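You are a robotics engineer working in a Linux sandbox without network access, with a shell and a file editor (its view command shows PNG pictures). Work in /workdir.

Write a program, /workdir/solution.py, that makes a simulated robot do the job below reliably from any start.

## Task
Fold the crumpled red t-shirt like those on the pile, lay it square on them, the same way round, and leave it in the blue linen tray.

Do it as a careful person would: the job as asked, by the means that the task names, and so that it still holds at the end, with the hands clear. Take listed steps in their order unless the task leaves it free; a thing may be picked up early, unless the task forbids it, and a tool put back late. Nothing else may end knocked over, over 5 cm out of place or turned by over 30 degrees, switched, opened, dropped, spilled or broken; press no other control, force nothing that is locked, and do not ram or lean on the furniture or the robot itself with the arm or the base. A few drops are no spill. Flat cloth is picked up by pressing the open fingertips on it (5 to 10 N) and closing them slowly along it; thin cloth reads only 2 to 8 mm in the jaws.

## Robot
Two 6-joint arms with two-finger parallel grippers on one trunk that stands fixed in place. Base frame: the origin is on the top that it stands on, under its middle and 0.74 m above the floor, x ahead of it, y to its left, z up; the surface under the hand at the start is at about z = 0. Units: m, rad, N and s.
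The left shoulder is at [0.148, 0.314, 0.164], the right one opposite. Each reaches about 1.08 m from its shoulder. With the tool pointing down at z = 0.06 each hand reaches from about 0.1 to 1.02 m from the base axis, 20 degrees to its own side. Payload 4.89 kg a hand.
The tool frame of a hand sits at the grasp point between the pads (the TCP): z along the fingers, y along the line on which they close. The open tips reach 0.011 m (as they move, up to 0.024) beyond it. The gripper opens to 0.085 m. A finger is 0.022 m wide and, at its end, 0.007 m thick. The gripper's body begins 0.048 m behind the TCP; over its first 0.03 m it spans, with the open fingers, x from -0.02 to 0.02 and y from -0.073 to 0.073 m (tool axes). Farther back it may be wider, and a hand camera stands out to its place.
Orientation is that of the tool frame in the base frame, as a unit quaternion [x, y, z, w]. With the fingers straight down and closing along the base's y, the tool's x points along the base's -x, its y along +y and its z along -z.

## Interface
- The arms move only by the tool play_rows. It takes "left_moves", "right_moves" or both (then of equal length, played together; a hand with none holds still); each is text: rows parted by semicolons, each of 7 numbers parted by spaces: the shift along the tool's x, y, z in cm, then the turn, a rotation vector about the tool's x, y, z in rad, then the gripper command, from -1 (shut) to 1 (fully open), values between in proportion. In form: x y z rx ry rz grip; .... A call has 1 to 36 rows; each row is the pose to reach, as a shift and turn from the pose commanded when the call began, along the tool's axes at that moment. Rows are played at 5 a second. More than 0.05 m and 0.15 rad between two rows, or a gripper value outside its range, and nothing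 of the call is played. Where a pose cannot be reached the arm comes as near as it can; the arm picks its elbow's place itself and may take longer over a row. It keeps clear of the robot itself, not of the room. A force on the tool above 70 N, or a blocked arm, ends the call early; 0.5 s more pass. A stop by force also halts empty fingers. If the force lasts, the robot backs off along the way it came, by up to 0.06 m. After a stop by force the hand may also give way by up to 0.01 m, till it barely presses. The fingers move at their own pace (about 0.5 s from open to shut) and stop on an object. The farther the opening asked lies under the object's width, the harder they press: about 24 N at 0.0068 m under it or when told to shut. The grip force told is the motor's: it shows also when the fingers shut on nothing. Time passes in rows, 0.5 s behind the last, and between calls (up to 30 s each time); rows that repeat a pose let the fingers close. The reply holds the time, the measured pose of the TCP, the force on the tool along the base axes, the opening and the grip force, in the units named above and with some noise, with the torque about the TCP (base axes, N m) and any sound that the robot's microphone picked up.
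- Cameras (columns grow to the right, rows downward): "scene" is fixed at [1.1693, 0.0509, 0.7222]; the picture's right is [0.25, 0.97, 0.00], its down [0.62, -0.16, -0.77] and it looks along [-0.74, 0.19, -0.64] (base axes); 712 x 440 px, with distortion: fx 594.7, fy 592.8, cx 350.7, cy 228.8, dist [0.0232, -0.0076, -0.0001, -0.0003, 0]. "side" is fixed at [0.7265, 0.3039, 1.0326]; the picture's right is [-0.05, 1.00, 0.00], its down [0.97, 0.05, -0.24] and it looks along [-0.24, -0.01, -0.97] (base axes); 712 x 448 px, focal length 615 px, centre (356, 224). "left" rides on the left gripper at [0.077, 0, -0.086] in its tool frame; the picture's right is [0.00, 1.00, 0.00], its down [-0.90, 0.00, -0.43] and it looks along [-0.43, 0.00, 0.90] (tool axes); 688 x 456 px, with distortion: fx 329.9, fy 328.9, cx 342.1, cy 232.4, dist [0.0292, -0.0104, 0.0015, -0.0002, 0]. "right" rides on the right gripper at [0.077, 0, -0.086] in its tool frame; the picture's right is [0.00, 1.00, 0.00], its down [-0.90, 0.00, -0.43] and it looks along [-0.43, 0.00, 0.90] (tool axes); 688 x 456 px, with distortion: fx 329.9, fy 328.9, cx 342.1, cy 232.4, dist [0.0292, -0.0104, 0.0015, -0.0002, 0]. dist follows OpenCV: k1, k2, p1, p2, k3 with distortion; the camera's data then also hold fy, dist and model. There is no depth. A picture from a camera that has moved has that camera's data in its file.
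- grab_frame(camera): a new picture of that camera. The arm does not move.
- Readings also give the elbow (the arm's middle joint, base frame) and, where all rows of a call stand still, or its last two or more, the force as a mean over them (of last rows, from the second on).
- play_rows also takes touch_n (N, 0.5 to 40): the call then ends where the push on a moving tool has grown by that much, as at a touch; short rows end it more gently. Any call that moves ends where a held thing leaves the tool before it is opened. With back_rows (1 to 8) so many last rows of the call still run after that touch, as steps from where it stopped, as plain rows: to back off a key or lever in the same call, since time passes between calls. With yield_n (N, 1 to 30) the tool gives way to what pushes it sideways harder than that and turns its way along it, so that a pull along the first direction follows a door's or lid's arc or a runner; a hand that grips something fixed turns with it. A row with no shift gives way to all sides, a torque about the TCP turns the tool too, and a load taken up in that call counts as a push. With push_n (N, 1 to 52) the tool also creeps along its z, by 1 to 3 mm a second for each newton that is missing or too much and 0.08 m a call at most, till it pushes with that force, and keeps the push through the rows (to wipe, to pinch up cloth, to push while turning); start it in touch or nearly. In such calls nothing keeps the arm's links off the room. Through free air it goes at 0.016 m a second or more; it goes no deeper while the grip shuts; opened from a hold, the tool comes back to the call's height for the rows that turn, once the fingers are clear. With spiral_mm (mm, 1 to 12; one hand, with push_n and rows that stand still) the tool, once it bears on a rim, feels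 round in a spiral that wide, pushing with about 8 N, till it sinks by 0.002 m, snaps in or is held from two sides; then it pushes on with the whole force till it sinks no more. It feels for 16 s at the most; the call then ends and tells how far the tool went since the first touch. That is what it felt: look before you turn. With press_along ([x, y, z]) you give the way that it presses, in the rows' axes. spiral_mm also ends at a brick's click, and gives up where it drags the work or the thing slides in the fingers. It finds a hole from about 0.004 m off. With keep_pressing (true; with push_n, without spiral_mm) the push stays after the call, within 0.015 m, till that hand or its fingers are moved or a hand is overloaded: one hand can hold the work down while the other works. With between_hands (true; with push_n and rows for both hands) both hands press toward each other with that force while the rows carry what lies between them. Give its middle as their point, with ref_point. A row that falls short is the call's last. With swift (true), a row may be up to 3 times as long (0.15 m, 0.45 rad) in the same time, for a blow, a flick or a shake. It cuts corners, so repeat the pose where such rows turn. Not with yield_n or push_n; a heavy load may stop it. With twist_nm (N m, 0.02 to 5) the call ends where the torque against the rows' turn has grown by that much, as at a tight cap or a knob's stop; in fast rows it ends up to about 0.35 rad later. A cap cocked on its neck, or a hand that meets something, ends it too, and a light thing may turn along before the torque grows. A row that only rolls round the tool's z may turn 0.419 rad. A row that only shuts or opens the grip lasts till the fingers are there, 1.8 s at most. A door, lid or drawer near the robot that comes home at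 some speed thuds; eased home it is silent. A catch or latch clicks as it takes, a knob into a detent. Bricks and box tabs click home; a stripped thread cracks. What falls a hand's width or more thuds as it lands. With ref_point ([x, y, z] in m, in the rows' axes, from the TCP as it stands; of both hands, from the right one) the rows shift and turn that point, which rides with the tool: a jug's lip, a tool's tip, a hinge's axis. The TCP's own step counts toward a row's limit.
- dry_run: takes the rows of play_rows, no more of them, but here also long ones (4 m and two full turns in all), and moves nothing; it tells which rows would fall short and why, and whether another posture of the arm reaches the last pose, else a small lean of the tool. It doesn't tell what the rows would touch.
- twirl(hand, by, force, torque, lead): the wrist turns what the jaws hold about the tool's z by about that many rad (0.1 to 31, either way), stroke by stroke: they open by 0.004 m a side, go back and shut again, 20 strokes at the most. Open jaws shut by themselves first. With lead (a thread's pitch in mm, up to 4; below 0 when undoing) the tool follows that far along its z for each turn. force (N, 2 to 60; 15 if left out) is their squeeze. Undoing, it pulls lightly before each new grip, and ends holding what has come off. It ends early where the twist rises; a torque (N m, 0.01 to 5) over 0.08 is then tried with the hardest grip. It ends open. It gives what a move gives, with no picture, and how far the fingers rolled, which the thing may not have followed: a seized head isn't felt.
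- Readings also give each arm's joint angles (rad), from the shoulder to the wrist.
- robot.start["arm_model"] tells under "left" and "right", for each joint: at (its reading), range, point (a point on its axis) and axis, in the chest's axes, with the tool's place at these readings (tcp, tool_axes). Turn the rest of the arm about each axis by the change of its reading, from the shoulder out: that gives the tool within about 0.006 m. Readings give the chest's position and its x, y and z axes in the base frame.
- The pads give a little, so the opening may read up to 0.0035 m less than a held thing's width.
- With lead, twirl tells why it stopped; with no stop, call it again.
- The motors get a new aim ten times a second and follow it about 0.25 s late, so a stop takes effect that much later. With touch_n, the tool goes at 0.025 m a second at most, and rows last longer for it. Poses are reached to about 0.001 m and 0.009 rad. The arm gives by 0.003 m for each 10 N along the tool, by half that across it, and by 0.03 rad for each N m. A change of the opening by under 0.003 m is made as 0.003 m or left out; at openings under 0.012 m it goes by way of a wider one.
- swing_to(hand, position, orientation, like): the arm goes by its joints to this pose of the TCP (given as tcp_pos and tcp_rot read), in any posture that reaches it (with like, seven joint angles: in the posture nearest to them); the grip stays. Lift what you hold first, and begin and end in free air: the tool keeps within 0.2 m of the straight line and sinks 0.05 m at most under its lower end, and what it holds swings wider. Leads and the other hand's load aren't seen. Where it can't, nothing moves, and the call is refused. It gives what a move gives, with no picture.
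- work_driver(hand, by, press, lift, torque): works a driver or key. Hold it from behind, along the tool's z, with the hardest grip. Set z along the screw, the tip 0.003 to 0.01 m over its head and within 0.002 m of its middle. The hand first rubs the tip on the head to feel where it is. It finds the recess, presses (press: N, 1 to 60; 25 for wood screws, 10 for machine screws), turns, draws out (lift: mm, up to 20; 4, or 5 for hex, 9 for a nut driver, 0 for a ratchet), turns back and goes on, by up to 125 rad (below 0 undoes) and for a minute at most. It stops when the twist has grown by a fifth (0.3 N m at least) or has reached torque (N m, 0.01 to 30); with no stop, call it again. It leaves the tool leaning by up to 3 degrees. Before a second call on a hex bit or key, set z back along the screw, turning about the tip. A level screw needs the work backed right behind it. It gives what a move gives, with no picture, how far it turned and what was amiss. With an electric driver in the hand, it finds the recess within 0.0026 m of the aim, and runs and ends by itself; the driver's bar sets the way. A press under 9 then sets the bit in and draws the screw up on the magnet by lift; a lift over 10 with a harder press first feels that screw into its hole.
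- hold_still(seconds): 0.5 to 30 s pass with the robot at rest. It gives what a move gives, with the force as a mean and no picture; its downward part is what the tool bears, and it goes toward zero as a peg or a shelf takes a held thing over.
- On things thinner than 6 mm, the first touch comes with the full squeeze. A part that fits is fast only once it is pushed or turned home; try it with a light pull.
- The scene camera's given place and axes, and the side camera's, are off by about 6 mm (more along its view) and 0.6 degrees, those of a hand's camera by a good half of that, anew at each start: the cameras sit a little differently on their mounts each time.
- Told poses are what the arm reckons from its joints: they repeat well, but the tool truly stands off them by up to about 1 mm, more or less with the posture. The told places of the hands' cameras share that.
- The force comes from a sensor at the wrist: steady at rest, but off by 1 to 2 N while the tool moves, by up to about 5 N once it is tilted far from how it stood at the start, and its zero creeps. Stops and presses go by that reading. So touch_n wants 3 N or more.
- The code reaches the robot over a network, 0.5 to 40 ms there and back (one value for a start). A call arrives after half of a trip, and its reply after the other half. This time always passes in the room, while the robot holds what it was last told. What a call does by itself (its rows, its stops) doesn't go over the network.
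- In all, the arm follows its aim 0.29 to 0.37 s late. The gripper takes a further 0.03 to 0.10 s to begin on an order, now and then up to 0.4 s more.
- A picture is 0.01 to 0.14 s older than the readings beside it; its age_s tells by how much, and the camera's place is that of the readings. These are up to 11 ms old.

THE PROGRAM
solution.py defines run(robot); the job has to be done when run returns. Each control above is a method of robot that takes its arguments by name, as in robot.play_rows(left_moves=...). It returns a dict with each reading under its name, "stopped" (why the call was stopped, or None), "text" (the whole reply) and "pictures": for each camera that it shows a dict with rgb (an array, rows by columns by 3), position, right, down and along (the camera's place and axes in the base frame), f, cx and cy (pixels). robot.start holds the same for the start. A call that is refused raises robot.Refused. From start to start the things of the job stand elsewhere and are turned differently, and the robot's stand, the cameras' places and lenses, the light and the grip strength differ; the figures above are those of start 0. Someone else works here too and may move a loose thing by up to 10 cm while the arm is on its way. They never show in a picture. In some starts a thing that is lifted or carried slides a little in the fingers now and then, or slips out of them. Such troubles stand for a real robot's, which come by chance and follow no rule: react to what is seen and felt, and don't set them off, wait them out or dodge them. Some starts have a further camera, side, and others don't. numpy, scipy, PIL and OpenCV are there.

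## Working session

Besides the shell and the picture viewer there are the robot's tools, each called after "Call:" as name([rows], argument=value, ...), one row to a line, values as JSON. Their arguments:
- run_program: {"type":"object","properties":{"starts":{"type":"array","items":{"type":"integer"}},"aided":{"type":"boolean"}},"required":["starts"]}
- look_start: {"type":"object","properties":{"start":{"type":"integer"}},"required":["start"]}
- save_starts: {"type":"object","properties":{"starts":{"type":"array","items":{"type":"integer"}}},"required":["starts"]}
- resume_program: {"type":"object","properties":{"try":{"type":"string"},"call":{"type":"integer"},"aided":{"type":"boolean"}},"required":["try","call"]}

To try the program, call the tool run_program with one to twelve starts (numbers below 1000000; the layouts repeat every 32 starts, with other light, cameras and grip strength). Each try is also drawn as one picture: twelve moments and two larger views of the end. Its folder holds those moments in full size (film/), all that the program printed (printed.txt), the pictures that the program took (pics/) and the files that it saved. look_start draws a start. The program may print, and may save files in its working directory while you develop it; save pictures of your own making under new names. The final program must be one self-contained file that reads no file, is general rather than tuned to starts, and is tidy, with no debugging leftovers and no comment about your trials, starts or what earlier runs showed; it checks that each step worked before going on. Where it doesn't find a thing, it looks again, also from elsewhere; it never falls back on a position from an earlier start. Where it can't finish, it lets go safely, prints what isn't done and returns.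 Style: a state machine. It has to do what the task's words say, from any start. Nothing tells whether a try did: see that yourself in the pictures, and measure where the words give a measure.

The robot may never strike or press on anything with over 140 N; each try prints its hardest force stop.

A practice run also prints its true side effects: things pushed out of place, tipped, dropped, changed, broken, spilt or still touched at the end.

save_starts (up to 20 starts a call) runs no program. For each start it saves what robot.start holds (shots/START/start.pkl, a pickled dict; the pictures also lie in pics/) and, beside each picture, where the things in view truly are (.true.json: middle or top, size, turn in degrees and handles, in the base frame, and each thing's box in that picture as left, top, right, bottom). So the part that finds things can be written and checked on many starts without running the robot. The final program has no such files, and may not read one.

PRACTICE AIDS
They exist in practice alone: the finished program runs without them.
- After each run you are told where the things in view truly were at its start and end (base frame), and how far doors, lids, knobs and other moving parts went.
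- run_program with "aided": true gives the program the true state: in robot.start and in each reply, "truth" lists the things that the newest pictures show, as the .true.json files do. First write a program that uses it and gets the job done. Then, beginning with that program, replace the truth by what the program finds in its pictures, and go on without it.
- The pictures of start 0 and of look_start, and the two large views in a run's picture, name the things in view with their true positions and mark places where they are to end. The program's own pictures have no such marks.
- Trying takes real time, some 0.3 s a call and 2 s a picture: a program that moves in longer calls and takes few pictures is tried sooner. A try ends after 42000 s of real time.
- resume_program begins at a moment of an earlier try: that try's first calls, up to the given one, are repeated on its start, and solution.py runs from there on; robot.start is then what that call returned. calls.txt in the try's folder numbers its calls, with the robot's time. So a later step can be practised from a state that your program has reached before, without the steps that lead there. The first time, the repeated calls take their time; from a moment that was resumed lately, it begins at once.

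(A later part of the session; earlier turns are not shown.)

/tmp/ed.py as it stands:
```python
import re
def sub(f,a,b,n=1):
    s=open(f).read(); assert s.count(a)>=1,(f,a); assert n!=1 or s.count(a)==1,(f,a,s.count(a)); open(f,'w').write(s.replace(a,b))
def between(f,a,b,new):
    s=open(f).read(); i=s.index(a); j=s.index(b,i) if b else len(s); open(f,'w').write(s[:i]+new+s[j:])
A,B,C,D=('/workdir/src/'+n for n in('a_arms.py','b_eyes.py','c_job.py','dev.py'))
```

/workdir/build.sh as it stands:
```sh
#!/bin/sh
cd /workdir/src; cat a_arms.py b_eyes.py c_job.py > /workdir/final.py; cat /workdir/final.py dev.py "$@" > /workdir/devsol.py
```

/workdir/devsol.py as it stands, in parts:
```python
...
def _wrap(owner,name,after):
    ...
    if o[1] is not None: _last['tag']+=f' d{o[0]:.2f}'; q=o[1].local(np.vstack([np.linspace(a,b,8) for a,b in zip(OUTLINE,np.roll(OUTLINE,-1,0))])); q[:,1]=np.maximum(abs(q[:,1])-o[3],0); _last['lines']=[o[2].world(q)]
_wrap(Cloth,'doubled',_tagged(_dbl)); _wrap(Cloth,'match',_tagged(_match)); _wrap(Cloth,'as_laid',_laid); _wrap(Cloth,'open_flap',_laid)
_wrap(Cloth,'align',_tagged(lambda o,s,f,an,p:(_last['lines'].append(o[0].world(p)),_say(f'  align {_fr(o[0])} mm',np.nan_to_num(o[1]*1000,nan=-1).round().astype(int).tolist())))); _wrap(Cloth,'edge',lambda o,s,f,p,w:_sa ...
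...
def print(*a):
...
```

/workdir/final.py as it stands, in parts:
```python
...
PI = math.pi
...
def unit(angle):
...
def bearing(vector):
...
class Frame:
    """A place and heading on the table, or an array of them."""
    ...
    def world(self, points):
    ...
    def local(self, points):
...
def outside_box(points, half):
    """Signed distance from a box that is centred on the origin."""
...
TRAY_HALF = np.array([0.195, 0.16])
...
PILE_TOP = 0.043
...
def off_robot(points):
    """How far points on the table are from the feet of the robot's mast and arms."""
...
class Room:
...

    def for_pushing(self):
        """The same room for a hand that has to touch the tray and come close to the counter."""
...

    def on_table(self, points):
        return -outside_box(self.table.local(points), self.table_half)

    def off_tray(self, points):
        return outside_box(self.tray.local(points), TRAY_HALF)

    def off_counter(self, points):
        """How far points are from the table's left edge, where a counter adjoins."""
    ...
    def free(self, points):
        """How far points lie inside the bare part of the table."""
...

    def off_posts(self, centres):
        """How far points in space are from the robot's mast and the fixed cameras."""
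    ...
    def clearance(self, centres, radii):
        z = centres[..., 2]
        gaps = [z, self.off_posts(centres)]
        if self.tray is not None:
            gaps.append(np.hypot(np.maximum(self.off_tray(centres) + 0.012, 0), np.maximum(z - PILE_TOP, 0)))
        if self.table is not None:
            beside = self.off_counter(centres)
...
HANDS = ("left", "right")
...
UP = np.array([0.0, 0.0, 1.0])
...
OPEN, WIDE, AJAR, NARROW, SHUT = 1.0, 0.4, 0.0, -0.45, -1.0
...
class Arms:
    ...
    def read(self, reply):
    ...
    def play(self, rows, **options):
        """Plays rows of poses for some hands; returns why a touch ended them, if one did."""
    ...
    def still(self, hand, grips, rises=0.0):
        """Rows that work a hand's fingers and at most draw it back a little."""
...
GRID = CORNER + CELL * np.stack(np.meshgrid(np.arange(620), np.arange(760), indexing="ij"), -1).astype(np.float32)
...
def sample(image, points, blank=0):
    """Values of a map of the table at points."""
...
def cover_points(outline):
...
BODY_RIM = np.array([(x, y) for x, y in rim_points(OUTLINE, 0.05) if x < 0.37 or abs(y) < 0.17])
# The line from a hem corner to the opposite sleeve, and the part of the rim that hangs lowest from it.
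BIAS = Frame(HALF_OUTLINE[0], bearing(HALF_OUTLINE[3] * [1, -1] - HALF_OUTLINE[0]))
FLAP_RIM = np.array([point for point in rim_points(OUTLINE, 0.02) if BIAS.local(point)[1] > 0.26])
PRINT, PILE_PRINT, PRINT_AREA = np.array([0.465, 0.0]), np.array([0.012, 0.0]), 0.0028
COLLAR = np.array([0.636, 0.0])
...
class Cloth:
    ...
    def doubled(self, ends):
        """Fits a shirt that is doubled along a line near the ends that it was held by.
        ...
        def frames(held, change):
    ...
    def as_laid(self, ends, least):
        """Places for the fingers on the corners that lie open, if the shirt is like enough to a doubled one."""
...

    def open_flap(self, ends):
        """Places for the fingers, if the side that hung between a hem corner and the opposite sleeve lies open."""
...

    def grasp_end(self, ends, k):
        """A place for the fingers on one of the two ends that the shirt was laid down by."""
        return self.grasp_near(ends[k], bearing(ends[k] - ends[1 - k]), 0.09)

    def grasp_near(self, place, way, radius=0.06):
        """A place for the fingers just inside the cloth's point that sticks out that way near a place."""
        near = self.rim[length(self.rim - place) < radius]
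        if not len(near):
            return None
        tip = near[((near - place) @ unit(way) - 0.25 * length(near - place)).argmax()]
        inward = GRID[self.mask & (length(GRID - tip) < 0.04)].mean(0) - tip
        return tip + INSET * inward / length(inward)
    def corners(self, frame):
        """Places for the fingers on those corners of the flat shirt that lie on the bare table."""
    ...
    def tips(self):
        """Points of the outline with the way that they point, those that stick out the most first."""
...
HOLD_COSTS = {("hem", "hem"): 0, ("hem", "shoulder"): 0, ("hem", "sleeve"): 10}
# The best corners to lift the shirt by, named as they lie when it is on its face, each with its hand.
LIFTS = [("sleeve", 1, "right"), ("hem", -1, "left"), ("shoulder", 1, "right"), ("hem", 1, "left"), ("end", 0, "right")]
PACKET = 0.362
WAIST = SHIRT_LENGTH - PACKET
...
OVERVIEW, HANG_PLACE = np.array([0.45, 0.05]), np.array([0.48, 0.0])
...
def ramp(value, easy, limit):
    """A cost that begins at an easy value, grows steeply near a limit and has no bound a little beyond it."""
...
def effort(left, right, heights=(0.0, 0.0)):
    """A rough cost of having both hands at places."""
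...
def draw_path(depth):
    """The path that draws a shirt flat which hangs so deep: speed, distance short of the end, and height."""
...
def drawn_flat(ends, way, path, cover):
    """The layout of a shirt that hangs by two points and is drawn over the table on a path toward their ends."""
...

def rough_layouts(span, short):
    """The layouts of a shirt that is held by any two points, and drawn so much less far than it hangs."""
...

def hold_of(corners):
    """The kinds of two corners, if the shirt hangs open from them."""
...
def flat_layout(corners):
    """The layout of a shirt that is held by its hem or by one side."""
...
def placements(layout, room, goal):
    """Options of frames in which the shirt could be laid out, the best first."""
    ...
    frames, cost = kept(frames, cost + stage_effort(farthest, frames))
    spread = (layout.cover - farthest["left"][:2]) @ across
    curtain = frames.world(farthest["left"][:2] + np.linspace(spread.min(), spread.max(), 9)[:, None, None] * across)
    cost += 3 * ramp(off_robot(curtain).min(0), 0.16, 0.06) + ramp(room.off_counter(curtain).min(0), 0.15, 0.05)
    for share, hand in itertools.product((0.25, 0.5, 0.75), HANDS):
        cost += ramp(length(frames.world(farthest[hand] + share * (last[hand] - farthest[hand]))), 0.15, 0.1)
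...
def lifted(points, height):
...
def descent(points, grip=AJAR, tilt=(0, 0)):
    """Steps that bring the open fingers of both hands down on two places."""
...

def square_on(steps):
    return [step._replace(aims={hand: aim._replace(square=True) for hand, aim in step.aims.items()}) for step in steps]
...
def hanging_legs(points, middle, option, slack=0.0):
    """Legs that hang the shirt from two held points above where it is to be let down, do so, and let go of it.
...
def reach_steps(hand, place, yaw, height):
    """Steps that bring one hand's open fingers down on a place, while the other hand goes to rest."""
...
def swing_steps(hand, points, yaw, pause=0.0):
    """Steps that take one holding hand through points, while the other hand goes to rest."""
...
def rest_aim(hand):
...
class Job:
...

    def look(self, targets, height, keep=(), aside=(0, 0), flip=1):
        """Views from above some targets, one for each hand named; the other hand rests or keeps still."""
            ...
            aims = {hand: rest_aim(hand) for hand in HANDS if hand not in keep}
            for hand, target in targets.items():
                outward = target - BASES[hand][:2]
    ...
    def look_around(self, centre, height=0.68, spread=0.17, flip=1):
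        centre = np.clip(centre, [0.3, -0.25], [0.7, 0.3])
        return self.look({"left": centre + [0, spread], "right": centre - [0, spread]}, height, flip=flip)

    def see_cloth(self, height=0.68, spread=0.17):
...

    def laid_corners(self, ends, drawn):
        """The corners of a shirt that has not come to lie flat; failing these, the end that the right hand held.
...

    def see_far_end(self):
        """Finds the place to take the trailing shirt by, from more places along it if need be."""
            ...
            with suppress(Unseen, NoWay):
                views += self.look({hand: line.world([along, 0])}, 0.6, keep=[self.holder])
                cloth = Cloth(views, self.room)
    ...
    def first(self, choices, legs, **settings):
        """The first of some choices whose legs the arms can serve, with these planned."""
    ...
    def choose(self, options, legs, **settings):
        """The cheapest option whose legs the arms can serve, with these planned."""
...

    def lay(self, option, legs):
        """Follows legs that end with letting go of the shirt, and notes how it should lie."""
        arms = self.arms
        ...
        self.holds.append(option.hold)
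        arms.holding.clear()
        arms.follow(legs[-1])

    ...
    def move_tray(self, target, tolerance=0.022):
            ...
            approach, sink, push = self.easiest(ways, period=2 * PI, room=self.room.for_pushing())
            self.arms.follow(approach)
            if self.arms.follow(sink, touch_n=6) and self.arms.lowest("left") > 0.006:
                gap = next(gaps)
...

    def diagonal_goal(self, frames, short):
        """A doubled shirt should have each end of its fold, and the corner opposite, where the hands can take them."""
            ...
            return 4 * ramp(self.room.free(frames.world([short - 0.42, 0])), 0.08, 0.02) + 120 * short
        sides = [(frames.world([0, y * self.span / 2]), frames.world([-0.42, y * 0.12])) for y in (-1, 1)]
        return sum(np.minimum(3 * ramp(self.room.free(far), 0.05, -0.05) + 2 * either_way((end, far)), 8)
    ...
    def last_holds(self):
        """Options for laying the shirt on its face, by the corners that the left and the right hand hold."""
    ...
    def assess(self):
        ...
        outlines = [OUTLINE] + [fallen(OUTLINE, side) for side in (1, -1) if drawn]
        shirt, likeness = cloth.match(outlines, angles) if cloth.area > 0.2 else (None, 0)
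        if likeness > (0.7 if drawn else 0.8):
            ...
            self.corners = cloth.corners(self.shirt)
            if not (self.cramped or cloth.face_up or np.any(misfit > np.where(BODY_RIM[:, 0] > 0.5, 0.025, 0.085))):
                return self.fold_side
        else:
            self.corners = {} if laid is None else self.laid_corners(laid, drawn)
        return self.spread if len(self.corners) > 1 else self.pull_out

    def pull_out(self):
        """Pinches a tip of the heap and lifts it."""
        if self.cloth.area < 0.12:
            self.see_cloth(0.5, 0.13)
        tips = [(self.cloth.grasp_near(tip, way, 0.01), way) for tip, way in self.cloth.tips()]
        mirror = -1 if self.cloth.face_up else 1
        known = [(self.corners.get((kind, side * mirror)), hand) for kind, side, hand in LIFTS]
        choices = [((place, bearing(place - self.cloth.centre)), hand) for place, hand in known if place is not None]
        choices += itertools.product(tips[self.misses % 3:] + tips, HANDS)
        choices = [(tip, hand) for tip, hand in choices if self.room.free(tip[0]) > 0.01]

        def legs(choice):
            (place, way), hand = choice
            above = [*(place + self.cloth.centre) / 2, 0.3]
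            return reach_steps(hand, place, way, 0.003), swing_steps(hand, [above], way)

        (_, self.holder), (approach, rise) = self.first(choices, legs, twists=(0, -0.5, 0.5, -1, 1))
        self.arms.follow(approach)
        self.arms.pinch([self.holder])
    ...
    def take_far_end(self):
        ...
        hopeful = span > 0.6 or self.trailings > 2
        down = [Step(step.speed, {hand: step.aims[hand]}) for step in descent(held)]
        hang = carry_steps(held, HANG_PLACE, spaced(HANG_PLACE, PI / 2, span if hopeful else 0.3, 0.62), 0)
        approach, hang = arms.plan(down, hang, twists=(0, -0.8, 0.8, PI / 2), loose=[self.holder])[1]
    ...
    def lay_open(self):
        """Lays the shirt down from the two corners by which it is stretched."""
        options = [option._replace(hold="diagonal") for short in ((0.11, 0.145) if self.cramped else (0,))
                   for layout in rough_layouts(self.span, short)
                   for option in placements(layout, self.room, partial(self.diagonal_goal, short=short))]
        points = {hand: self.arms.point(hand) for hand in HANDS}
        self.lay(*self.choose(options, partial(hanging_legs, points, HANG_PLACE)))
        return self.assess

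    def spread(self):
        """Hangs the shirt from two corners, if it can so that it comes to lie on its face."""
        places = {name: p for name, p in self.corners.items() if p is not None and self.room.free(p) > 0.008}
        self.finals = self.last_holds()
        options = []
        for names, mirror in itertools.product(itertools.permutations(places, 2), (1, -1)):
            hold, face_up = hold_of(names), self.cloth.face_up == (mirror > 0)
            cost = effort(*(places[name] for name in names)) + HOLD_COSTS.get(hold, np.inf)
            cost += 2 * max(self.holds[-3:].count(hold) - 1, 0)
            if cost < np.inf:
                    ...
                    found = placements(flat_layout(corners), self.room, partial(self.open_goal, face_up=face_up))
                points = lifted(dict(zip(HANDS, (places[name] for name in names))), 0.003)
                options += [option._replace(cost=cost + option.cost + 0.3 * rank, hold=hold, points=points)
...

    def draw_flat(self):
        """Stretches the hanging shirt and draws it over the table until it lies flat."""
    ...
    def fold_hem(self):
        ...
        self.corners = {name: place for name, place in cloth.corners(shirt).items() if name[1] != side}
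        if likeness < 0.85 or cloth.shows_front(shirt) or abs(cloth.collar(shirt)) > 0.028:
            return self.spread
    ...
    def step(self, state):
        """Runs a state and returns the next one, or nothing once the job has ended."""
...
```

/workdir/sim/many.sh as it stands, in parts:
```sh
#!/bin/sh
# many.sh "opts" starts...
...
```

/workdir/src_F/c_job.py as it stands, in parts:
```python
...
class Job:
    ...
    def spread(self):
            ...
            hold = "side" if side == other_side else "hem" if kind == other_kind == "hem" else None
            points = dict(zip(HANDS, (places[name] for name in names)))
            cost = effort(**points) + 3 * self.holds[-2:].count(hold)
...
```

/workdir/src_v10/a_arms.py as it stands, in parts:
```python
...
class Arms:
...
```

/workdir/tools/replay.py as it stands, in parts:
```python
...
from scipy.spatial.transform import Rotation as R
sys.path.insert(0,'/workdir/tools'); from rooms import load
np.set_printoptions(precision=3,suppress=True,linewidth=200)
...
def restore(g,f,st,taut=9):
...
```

```bash
cd /workdir; cat > /tmp/e1.py <<'E'
exec(open('/tmp/ed.py').read())
between(A,'    def for_pushing(self):','    def on_table','''    def over_tray(self):
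        """The same room for a hand that has to touch the tray or the pile, and come close to the counter."""
        room = copy.copy(self)
        room.tray, room.slack = None, 0.035
        return room

''')
sub(A,'''        return outside_box(self.tray.local(points), TRAY_HALF)
''','''        return outside_box(self.tray.local(points), TRAY_HALF) if self.tray else np.ones(np.shape(points)[:-1])
''')
sub(A,'''        gaps = [z, self.off_posts(centres)]
        if self.tray is not None:
            gaps.append(np.hypot(np.maximum(self.off_tray(centres) + 0.012, 0), np.maximum(z - PILE_TOP, 0)))
''','''        gaps = [z, self.off_posts(centres),
                np.hypot(np.maximum(self.off_tray(centres) + 0.012, 0), np.maximum(z - PILE_TOP, 0))]
''')
sub(A,'''    def off_posts(self''','''    def rest(self, place):
        """The point where fingers rest on cloth at a place on the bare table or well inside the pile, if it is one."""
        if place is not None and (self.free(place) > 0.008 or self.off_tray(place) < -0.045):
            return np.array([*place, 0.003 + PILE_TOP * (self.off_tray(place) < 0)])
        return None

    def off_posts(self''')
sub(C,'for_pushing','over_tray',3)
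between(B,'# The line from a hem corner to the opposite sleeve','PRINT, PILE_PRINT','')
between(B,'    def open_flap(self','    def grasp_near','''    def grasp_end(self, ends, k):
        """A place for the fingers on one of the two ends that the shirt was laid down by; on the pile it is not seen."""
        return self.grasp_near(ends[k], bearing(ends[k] - ends[1 - k]), 0.09) if sample(self.bare, ends[k]) else ends[k]

    def apex(self, ends):
        """A place for the fingers where the cloth reaches farthest from the line between two ends."""
        line = Frame(ends[0], bearing(ends[1] - ends[0]))
        way = line.angle + PI / 2 * np.sign(line.local(self.centre)[1])
        return self.grasp_near(self.rim[(self.rim @ unit(way)).argmax()], way)

''')
sub(B,'by; on the pile it is not seen."""','by, unseen on the pile."""')
sub(C,'''("hem", 1, "left"), ("end", 0, "right")]''','''("hem", 1, "left"),
         ("apex", 0, "right")]''')
between(C,'def rough_layouts','def hold_of','''def rough_layouts(span, rise):
    """The layouts of a shirt that is held by any two points, of which the left one ends so much higher."""
    depth = np.interp(span, [0.5, 0.72], [0.62, 0.47])
    cover = cover_points(np.array([[0, span / 2], [0, -span / 2], [-depth, -0.17], [-depth, 0.17]]))
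    layouts = [drawn_flat({"left": np.array([0, y]), "right": np.array([0, -y])}, 0.0, draw_path(depth), cover)
               for y in (span / 2, -span / 2)]
    for layout in layouts:
        for _, ends in layout.stages[-2:]:
            ends["left"] += rise * UP
    return layouts


''')
between(C,'    spread = (layout.cover - farthest','    for share, hand in','''    start = farthest["left"][:2]
    curtain = frames.world(start + ((layout.cover - start) @ across)[:, None, None] * across)
    low = curtain[(last["left"][:2] - layout.cover) @ way > 0.22]
    cost += 3 * ramp(off_robot(curtain).min(0), 0.16, 0.06) + ramp(room.off_counter(low).min(0), 0.15, 0.05)
''')
between(C,'    def laid_corners','    def see_far_end','')
between(C,'    def diagonal_goal','        sides = [(frames','''    def diagonal_goal(self, frames, layout):
        """A doubled shirt should have each end of its fold, and the corner opposite, where the hands can take them."""
        if self.cramped:
            end, far = frames.world(layout.stages[-1][1]["left"]), np.array([[[-0.45, 0.18]], [[-0.45, -0.18]]])
            return (ramp(self.room.off_tray(end), -0.09, -0.065)
                    + 4 * ramp(self.room.free(frames.world(far)), 0.04, -0.09).sum(0))
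''')
sub(C,'if cloth.area > 0.2 else (None, 0)','if cloth.area > 0.2 and not self.cramped else (None, 0)')
sub(C,'''            if not (self.cramped or cloth.face_up or np.any(misfit > np.where(BODY_RIM[:, 0] > 0.5, 0.025, 0.085))):
                return self.fold_side
        else:
            self.corners = {} if laid is None else self.laid_corners(laid, drawn)
        return self.spread if len(self.corners) > 1 else self.pull_out
''','''            creased = likeness < 0.88 or np.any(misfit > np.where(BODY_RIM[:, 0] > 0.5, 0.025, 0.085))
            return self.spread if cloth.face_up or creased else self.fold_side
        self.corners = {} if laid is None else {("apex", 0): cloth.apex(laid),
                                                **cloth.as_laid(laid, 0.86 if drawn else 0.72)}
        return self.spread
''')
between(C,'        known = [(self.corners.get','        (_, self.holder), (approach','''        known = [(self.corners.get((kind, side * mirror)), hand) for kind, side, hand in LIFTS]
        choices = [((place, bearing(place - self.cloth.centre)), hand) for place, hand in known if place is not None]
        choices += itertools.product(tips[self.misses % 3:] + tips, HANDS)
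        choices = [(point, way, hand) for (place, way), hand in choices if (point := self.room.rest(place)) is not None]

        def legs(choice):
            point, way, hand = choice
            above = [*(point[:2] + self.cloth.centre) / 2, 0.3]
            return reach_steps(hand, point[:2], way, point[2]), swing_steps(hand, [above], way)

''')
sub(C,'(_, self.holder), (approach, rise)','(*_, self.holder), (approach, rise)')
between(C,'        """Lays the shirt down from the two corners','        points = {hand: self.arms.point(hand) for hand in HANDS}','''        """Lays the shirt down from the corners by which it is stretched; if room is short, the left one on the pile."""
        room, rise = (self.room.over_tray(), PILE_TOP) if self.cramped else (self.room, 0.0)
        options = [option._replace(hold="diagonal") for layout in rough_layouts(self.span, rise)
                   for option in placements(layout, room, partial(self.diagonal_goal, layout=layout))]
''')
between(C,'''        """Hangs the shirt from two corners, if it can''','        self.finals = self.last_holds()','''        """Hangs the shirt from two corners, if it can so that it comes to lie on its face.

        Layers that stay askew for several turns are set right by hanging it from one corner again.
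        """
        places = {name: point for name, place in self.corners.items() if (point := self.room.rest(place)) is not None}
        if len(places) < 2 or len(self.holds) > 2 and "diagonal" not in self.holds[-3:]:
            return self.pull_out
''')
sub(C,'cost = effort(*(places[name] for name in names)) +','cost = effort(*(places[name][:2] for name in names)) +')
sub(C,'points = lifted(dict(zip(HANDS, (places[name] for name in names))), 0.003)','points = dict(zip(HANDS, (places[name] for name in names)))')
sub(C,'if likeness < 0.85 or cloth.shows_front','if likeness < 0.87 or cloth.shows_front')
sub(D,"; _wrap(Cloth,'open_flap',_laid)","")
E
python3 /tmp/e1.py; ./build.sh; awk 'length>120' final.py
cat > /tmp/cr2.py <<'E'
import sys,glob,time,itertools; sys.path.insert(0,'/workdir/tools')
from replay import *; import rooms; from functools import partial
g=load(); ims=[]; cv2=g['cv2']
for st in (55,60,61,73):
  for f in sorted(glob.glob(f'/workdir/runs/018_start{st}/s*_lay_open.pkl'))[:3]:
    job,r,S=restore(g,f,st); T=job.room.table; got=[]; t=time.time()
    job.lay=lambda o,l:got.append(o)
    try: job.lay_open()
    except Exception as e: print(st,repr(e))
    im=rooms.draw(g,job,f'{st} span {job.span:.2f} '+(f'{got[0].cost:.1f}' if got else 'none'))
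    if got:
        o=got[0]; F=o.frame; e=o.layout.stages[-1][1]; L,R_=F.world(e['left']),F.world(e['right']); print(st,'L',L@T.x,L@T.y,job.room.off_tray(L),'R',R_@T.x,R_@T.y,time.time()-t)
        for a,b,col in ((L,R_,(0,0,255)),(R_,L,(0,140,255))):
            ln=g['Frame'](a,g['bearing'](b-a)); sd=np.sign(ln.local(F.world([-1,0]))[1]); B=g['Frame']([0,0.233],np.arctan2(-0.608,0.503)); q=B.local(g['OUTLINE'])-[0.02,0.02]; q=q[q[:,1]>-0.03]
            cv2.polylines(im,[rooms.px(ln.world(q*[1,sd]))],False,col,1)
        for h,col in (('left',(0,160,0)),('right',(255,0,255))): cv2.polylines(im,[rooms.px(np.array([F.world(e[h][:2]) for _,e in o.layout.stages]))],False,col,1)
    ims.append(im)
rooms.show(ims)
E
python3 /tmp/cr2.py
```

```text
55 L -0.14849087089823432 0.594686181243826 -0.14258536072929623 R 0.13196419306361284 -0.08340059774770525 0.6098783016204834
55 L -0.14789033560767315 0.5932342016108153 -0.14113881674068962 R 0.13136365777305173 -0.08194861811469452 0.48822903633117676
55 L -0.1472154501028359 0.5916024573602447 -0.13951318110301072 R 0.1306887722682145 -0.08031687386412398 0.43497490882873535
60 L -0.22542361513687934 0.601526032865843 -0.1307318532968535 R 0.15123712701072242 -0.049782029127212725 0.5055139064788818
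60 L -0.24724406717422423 0.6022331337543667 -0.13268752518968183 R 0.14614996272342023 -0.07800952108505925 0.4559440612792969
60 L -0.22496551866950076 0.5953492758817721 -0.12453899852086467 R 0.1461119148099373 -0.04630433174092156 0.4780285358428955
61 L -0.14817886402190605 0.6131714798911595 -0.1560562908834548 R 0.14046864725709624 -0.09975342110835839 0.4709138870239258
61 L -0.14491460854719304 0.5979261236858471 -0.14901803059772722 R 0.13220707825388572 -0.08653136653139337 0.4598081111907959
61 L -0.16625487076302767 0.6106682197447741 -0.15996400784856252 R 0.13148732191056076 -0.12471945879308993 0.36335206031799316
73 L -0.21858749194429802 0.5895417513761262 -0.10711305804955226 R 0.14204928794805557 -0.040169250374028055 0.5342698097229004
73 L -0.22366899088045972 0.5984146006358103 -0.11600051997338606 R 0.14713078688421727 -0.04904209963371213 0.5299324989318848
73 L -0.24359649660670046 0.6013381647799928 -0.11898152130006047 R 0.1447133462949878 -0.07669301172966542 0.43645167350769043
```

View /workdir/view/o.jpg

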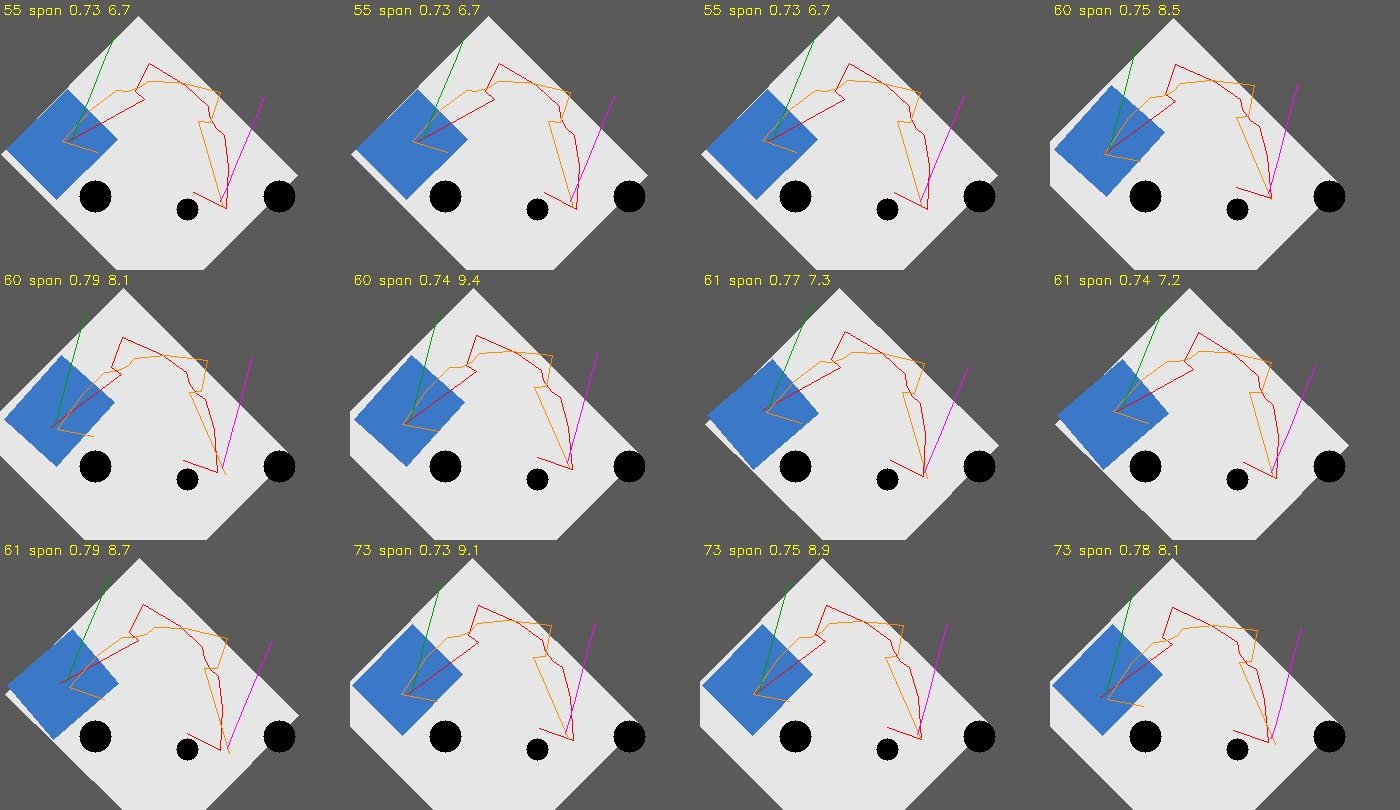

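```bash
cd /workdir; cat > /tmp/cr3.py <<'E'
import sys,glob,time,itertools,copy,os; sys.path.insert(0,'/workdir/tools')
from replay import *
g=load(); Fr=g['Frame']; GRID=g['GRID']
L,R_=np.array([-0.22,0.59]),np.array([0.142,-0.04]); ln=Fr(L,g['bearing'](R_-L)); tc=ln.local([-0.193,0.643]); ta=-ln.angle
def mk(S):
    c=g['Cloth'].__new__(g['Cloth']); c.__dict__.update(S['cloth']); c.evidence=1.0*c.mask-c.clear; return c
def job(a):
    d,f,nx=a; S=pickle.load(open(f,'rb')); laid=S['job'].get('laid')
    if laid is None or S['job']['holds'][-1]!='diagonal': return
    c=mk(pickle.load(open(nx,'rb')))
    if not hasattr(c,'bare'): return
    base=c.as_laid(laid,0.0); iou=c.doubled(laid)[0]; line=Fr(laid[0],g['bearing'](laid[1]-laid[0]))
    o=f"{d[5:]} {iou:.2f} up{int(c.face_up)} "+' '.join(f"{k[0][:2]}{k[1]:+d}({line.local(p)[0]:.2f},{abs(line.local(p)[1]):.2f})" for k,p in base.items() if p is not None)
    for k in (0,1):
        e=laid[[k,1-k]]; l=Fr(e[0],g['bearing'](e[1]-e[0])); sd=np.sign(l.local(c.centre)[1]); tray=Fr(l.world(tc*[1,sd]),l.angle+sd*ta)
        m=copy.copy(c); off=g['outside_box'](tray.local(GRID),g['TRAY_HALF'])>0.01
        m.bare=c.bare&off; m.known=c.known&off; m.mask=c.mask&off; m.clear=c.clear&off; m.rim=c.rim[g['sample'](off,c.rim)>0.9]; m.centre=GRID[m.mask].mean(0); m.evidence=1.0*m.mask-m.clear
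        got=m.as_laid(e,0.0); same=all(n in got and got[n] is not None and np.linalg.norm(got[n]-p)<0.035 for n,p in base.items() if p is not None and (n[0]!='shoulder' or abs(line.local(p)[1])>0.2))
        o+=f" | {m.doubled(e)[0]:.2f} "+('same' if same else 'DIFF '+' '.join(f"{k[0][:2]}{k[1]:+d}({line.local(p)[0]:.2f},{abs(line.local(p)[1]):.2f})" for k,p in got.items() if p is not None))
    return o
A=[]
for d in sorted(glob.glob('runs/01[4-8]_start*')):
    if int(d.split('start')[1])%32 in(4,9,23,28,29): continue
    fs=sorted(glob.glob(d+'/s*.pkl'),key=lambda f:(int(os.path.basename(f)[1:4]),os.path.getmtime(f)))
    A+=[(d,f,n) for f,n in zip(fs,fs[1:]) if f.endswith('assess.pkl')]
from multiprocessing import Pool
for o in Pool(2).map(job,A):
    if o: print(o)
E
time OMP_NUM_THREADS=1 python3 /tmp/cr3.py
```

```text
014_start33 0.93 up1 he+1(0.01,0.00) sl+1(0.25,0.43) sh+1(0.38,0.40) sl-1(0.78,0.00) sh-1(0.72,0.09) | 0.93 same | 0.93 same
014_start34 0.78 up1 he+1(0.02,0.01) he-1(0.32,0.25) sl-1(0.73,0.01) sh-1(0.73,0.01) | 0.81 same | 0.81 same
014_start37 0.62 up0 sl+1(0.01,0.00) sh+1(0.01,0.00) he-1(0.76,0.02) | 0.67 DIFF he+1(0.00,0.00) sl+1(0.40,0.19) sh+1(0.50,0.12) sl-1(0.74,0.04) sh-1(0.76,0.02) | 0.70 same
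014_start37 0.78 up0 he+1(0.02,0.01) sl+1(0.28,0.22) he-1(0.35,0.27) sl-1(0.78,0.00) sh-1(0.79,0.00) | 0.80 DIFF he+1(0.00,0.00) he-1(0.35,0.27) sl-1(0.78,0.00) sh-1(0.79,0.00) | 0.84 same
014_start46 0.92 up1 sl+1(0.77,0.00) sh+1(0.73,0.08) he-1(0.02,0.00) sl-1(0.26,0.41) sh-1(0.39,0.39) | 0.93 same | 0.92 same
015_start38 0.81 up0 he+1(0.01,0.00) he-1(0.31,0.29) sl-1(0.74,0.05) sh-1(0.76,0.01) | 0.82 same | 0.83 DIFF he+1(0.01,0.00) he-1(0.31,0.29) sh-1(0.76,0.00)
015_start42 0.91 up1 he+1(0.01,0.02) sl+1(0.23,0.40) sh+1(0.37,0.39) sl-1(0.75,0.00) sh-1(0.73,0.11) | 0.92 same | 0.92 same
015_start47 0.90 up0 he+1(0.07,0.00) sl+1(0.26,0.38) sh+1(0.39,0.36) sl-1(0.78,0.01) sh-1(0.76,0.03) | 0.91 DIFF he+1(0.00,0.00) sl+1(0.26,0.38) sh+1(0.39,0.36) sl-1(0.78,0.01) sh-1(0.76,0.03) | 0.91 same
015_start48 0.91 up1 sl+1(0.76,0.00) sh+1(0.72,0.10) he-1(0.02,0.00) sl-1(0.26,0.43) sh-1(0.38,0.40) | 0.92 same | 0.92 same
016_start50 0.89 up0 he+1(0.05,0.01) sl+1(0.25,0.39) sh+1(0.39,0.38) sl-1(0.77,0.00) sh-1(0.76,0.01) | 0.90 DIFF he+1(0.00,0.00) sl+1(0.25,0.39) sh+1(0.39,0.38) sl-1(0.77,0.00) sh-1(0.77,0.00) | 0.92 same
016_start51 0.89 up0 he+1(0.02,0.01) sl+1(0.32,0.29) sh+1(0.44,0.25) sl-1(0.76,0.03) sh-1(0.78,0.01) | 0.90 same | 0.91 DIFF he+1(0.02,0.01) sl+1(0.32,0.29) sh+1(0.45,0.25) sh-1(0.78,0.00)
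016_start51 0.80 up0 he+1(0.05,0.00) sh+1(0.43,0.16) he-1(0.25,0.25) sl-1(0.76,0.01) sh-1(0.78,0.03) | 0.80 DIFF he+1(0.00,0.00) sh+1(0.43,0.16) he-1(0.25,0.25) sl-1(0.76,0.01) sh-1(0.78,0.03) | 0.84 DIFF he+1(0.05,0.00) sh+1(0.43,0.16) he-1(0.25,0.25) sh-1(0.76,0.00)
016_start56 0.90 up0 he+1(0.05,0.00) sl+1(0.22,0.40) sh+1(0.35,0.38) sl-1(0.75,0.02) sh-1(0.70,0.10) | 0.92 DIFF he+1(0.00,0.00) sl+1(0.22,0.40) sh+1(0.35,0.38) sl-1(0.75,0.02) sh-1(0.70,0.10) | 0.90 same
017_start49 0.92 up1 he+1(0.00,0.01) sl+1(0.29,0.40) sh+1(0.42,0.36) sl-1(0.74,0.07) sh-1(0.74,0.01) | 0.93 same | 0.92 DIFF he+1(0.00,0.01) sl+1(0.29,0.40) sh+1(0.40,0.36) sh-1(0.75,0.00)
017_start52 0.92 up1 he+1(0.01,0.00) sl+1(0.22,0.43) sh+1(0.37,0.40) sl-1(0.76,0.01) sh-1(0.70,0.11) | 0.93 same | 0.93 same
017_start57 0.91 up1 he+1(0.03,0.00) sl+1(0.31,0.39) sh+1(0.44,0.35) sl-1(0.72,0.11) sh-1(0.77,0.00) | 0.92 same | 0.92 DIFF he+1(0.03,0.00) sl+1(0.31,0.39) sh+1(0.44,0.35) sh-1(0.77,0.00)
018_start35 0.89 up1 he+1(0.04,0.01) sl+1(0.25,0.38) sh+1(0.39,0.37) sl-1(0.74,0.02) sh-1(0.72,0.09) | 0.90 DIFF he+1(0.00,0.00) sl+1(0.25,0.38) sh+1(0.38,0.37) sl-1(0.74,0.02) sh-1(0.72,0.09) | 0.91 same
018_start44 0.79 up0 he+1(0.03,0.01) sl+1(0.33,0.28) sh+1(0.45,0.24) sl-1(0.77,0.01) sh-1(0.77,0.01) | 0.83 same | 0.79 same
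real	0m51.261s
user	1m28.878s
sys	0m1.201s
```

```bash
cd /workdir; sed -n '/    def release/,$p' src/a_arms.py; cat > /tmp/e2.py <<'E'
exec(open('/tmp/ed.py').read())
between(A,'    def rest(self, place)','    def off_posts','')
between(C,'        choices = [(point, way, hand) for','        self.arms.follow(approach)\n        self.arms.pinch([self.holder])','''        choices = [(tip, hand) for tip, hand in choices if self.room.free(tip[0]) > 0.01]

        def legs(choice):
            (place, way), hand = choice
            above = [*(place + self.cloth.centre) / 2, 0.3]
            return reach_steps(hand, place, way, 0.003), swing_steps(hand, [above], way)

        (_, self.holder), (approach, rise) = self.first(choices, legs, twists=(0, -0.5, 0.5, -1, 1))
''')
sub(C,'''        """Pinches a tip of the heap and lifts it."""
''','''        """Pinches a tip of the heap and lifts it."""
        self.arms.release(self.arms.holding)
''')
between(C,'    def look(self, targets','            for hand, target in targets','''    def look(self, targets, height, aside=(0, 0), flip=1):
        """Views from above some targets, one for each hand named; the other hand rests, or keeps still if it holds."""
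        self.arms.release(self.arms.holding & set(targets))
        for pull, drop, turn in itertools.product((0, 0.08, 0.16, 0.26), (0, 0.07), (PI / 2, 2.3, 0.5)):
            aims = {hand: rest_aim(hand) for hand in HANDS if hand not in self.arms.holding}
''')
sub(C,'''        return self.look({"left": centre + [0, spread], "right": centre - [0, spread]}, height, flip=flip)
''','''        both = {"left": centre + [0, spread], "right": centre - [0, spread]}
        return self.look({"right": centre} if self.arms.holding else both, height, flip=flip)
''')
sub(C,', 0.6, keep=[self.holder])',', 0.6)')
sub(C,'''def square_on(steps):''','''def only(hands, steps):
    return [step._replace(aims={hand: step.aims[hand] for hand in hands}) for step in steps]


def square_on(steps):''')
sub(C,'''        down = [Step(step.speed, {hand: step.aims[hand]}) for step in descent(held)]
''','''        down = only([hand], descent(held))
''')
sub(C,'''    def lay(self, option, legs):
        """Follows legs that end with letting go of the shirt, and notes how it should lie."""''','''    def lay(self, option, legs, leaving=HANDS):
        """Follows legs that end with letting go of the shirt, and notes how it should lie."""''')
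sub(C,'''        arms.holding.clear()
        arms.follow(legs[-1])''','''        arms.holding -= set(leaving)
        arms.follow(legs[-1])''')
between(C,'        """Lays the shirt down from the corners by which','    def spread(self)','''        """Lays the shirt down from the two corners by which it is stretched.

        Where room is short, the left hand ends over the pile and keeps its hold there.
        """
        room, rise, leaving = (self.room.over_tray(), PILE_TOP, ["right"]) if self.cramped else (self.room, 0, HANDS)
        options = [option._replace(hold="diagonal") for layout in rough_layouts(self.span, rise)
                   for option in placements(layout, room, partial(self.diagonal_goal, layout=layout))]

        def legs(option):
            *down, release = hanging_legs({hand: self.arms.point(hand) for hand in HANDS}, HANG_PLACE, option)
            return [*down, only(leaving, release)]

        self.lay(*self.choose(options, legs), leaving)
        return self.assess

''')
between(C,'        places = {name: point for name, place in self.corners','    def draw_flat','''        arms, options = self.arms, []
        places = {name: place for name, place in self.corners.items() if place is not None}
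        rights = {name: np.array([*place, 0.003]) for name, place in places.items() if self.room.free(place) > 0.008}
        kept = {name: arms.point("left") for name, place in places.items() if self.room.off_tray(place) < 0}
        lefts, free = (kept, ["right"]) if arms.holding else (rights, HANDS)
        if len(self.holds) > 2 and "diagonal" not in self.holds[-3:]:
            return self.pull_out
        self.finals = self.last_holds() if len(places) > 1 else {}
        for names, mirror in itertools.product(itertools.product(lefts, rights), (1, -1)):
            hold, face_up = hold_of(names), self.cloth.face_up == (mirror > 0)
            points = {"left": lefts[names[0]], "right": rights[names[1]]}
            cost = effort(*(points[hand][:2] for hand in HANDS)) + HOLD_COSTS.get(hold, np.inf)
            cost += 2 * max(self.holds[-3:].count(hold) - 1, 0)
            if cost < np.inf:
                corners = tuple((kind, side * mirror) for kind, side in names)
                found = [] if face_up else self.finals.get(corners, [])
                if not found and not self.cramped:
                    found = placements(flat_layout(corners), self.room, partial(self.open_goal, face_up=face_up))
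                options += [option._replace(cost=cost + option.cost + 0.3 * rank, hold=hold, points=points)
                            for rank, option in enumerate(found)]
        middle = np.clip(self.cloth.centre, HANG_PLACE - [0.06, 0.2], HANG_PLACE + 0.1)

        def legs(option):
            return [only(free, descent(option.points)), *hanging_legs(option.points, middle, option, 0.04)]

        try:
            self.option, (approach, hang, *_) = self.choose(options, legs, twists=(0, -0.7, 0.7, PI / 2))
        except NoWay:
            return self.pull_out
        arms.follow(approach)
        arms.pinch(free)
        arms.follow(hang)
        return self.draw_flat

''')
sub(B,'''shirt was laid down by, unseen on the pile."""''','''shirt was laid down by, even over the pile."""''')
E
python3 /tmp/e2.py; cat sim/go.py | head -50
```

```text
    def release(self, hands=HANDS):
        """Opens the fingers, and draws those that are low clear."""
        self.holding -= set(hands)
        rises = np.array([0, 0.004, 0.03, 0.07, 0.11])
        self.play({hand: self.still(hand, [AJAR] * 5, rises * (self.point(hand)[2] < 0.2)) for hand in hands})
import sys,shutil,os,time; from world import *
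st=int(sys.argv[1]); opt=eval('dict('+','.join(sys.argv[2:])+')'); d=f'/workdir/sim/out/{st}'; shutil.rmtree(d,ignore_errors=True); os.makedirs(d)
g={}; src=os.environ.get('SRC','/workdir/devsol.py'); exec(compile(open(src).read(),src,'exec'),g); g['FOUR_LAYERS']=0; g['ROUNDS']=opt.get('rounds',1); g['_Log'].dir=d; g['DEV'].update(opt)
w=World(st,out=1,slip=opt.get('slip',0))
w.say=g['_say']
def flat(x,y,a,f):
    q=np.c_[UV[:,1]-0.34,UV[:,0]*f]@axes(math.radians(a))[:2,:2]; X[:,:2]=q+[x,y]; X[:,2]=0.003; V[:]=0
if opt.get('flat'): flat(*opt['flat'])
if opt.get('flat2'):
    a0=g['Job'].assess
    def assess(j):
        if opt.get('flat2'): flat(*opt.pop('flat2')); w.free=w.t; w.hold_still(1)
        return a0(j)
    g['Job'].assess=assess
w.every=opt.get('every',5); t=time.time(); g['run'](w)
w.frames.append(w.top(w.pile,800)); w.save(d+'/film.jpg',6)
print(st,f'{time.time()-t:.0f}s t={w.t:.0f}',w.verdict(),w.notes[:5]); print('  ',' '.join(l.split('STATE')[1].strip() if 'STATE' in l else '['+l.split('TROUBLE')[1].strip()+']' for l in open(d+'/log.txt') if 'STATE' in l or 'TROUBLE' in l))
```

```bash
cd /workdir; cat > /tmp/e3.py <<'E'
exec(open('/tmp/ed.py').read())
between(A,'    def release(self',None,'''    def release(self, hands=HANDS):
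        """Opens the fingers, and draws those that are low clear."""
        self.holding = self.holding - set(hands)
        rises = np.array([0, 0.004, 0.03, 0.07, 0.11])
        if hands:
            self.play({hand: self.still(hand, [AJAR] * 5, rises * (self.point(hand)[2] < 0.2)) for hand in hands})
''')
between(C,'        rights = {name: np.array([*place, 0.003])','        for names, mirror in','''        if len(places) < 2 or len(self.holds) > 2 and "diagonal" not in self.holds[-3:]:
            return self.pull_out
        rights = {name: np.array([*place, 0.003]) for name, place in places.items() if self.room.free(place) > 0.008}
        kept = {name: arms.point("left") for name, place in places.items() if self.room.off_tray(place) < 0}
        lefts, free = (kept, ["right"]) if arms.holding else (rights, HANDS)
        self.finals = self.last_holds()
''')
E
python3 /tmp/e3.py; ./build.sh; awk 'length>120' final.py; time sim/many.sh "states=36 max_miss=3 'flat2=(0.46,0.078,-135,-1)'" 28 23; python3 tools/dm.py 5 380 sim/out/28/d0[3-9]* sim/out/28/d1* sim/out/23/d0[3-9]* sim/out/23/d1*
```

```text
28 98s t=231 (np.False_, 'tray 0.351 edges(near far right left) [-39.1  44.   53.8 -36.4] fill 0.30 neck [ 0.513 -0.61   0.002] up False top 0.031') []
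   calibrate survey make_room assess spread pull_out trail take_far_end lay_open assess spread draw_flat fold_hem spread pull_out trail take_far_end lay_open assess spread pull_out trail take_far_end trail take_far_end lay_open assess spread pull_out trail take_far_end lay_open assess spread draw_flat fold_hem
23 104s t=251 (np.False_, 'tray 0.358 edges(near far right left) [-19.2  19.7  48.4 -11.1] fill 0.48 neck [ 0.279 -0.113  0.003] up False top 0.080') []
   calibrate survey make_room assess spread pull_out trail take_far_end lay_open assess spread pull_out trail take_far_end trail take_far_end trail take_far_end lay_open assess spread pull_out trail take_far_end trail take_far_end lay_open assess spread pull_out trail take_far_end trail take_far_end lay_open assess
real	1m46.002s
user	3m20.092s
sys	0m1.872s
```

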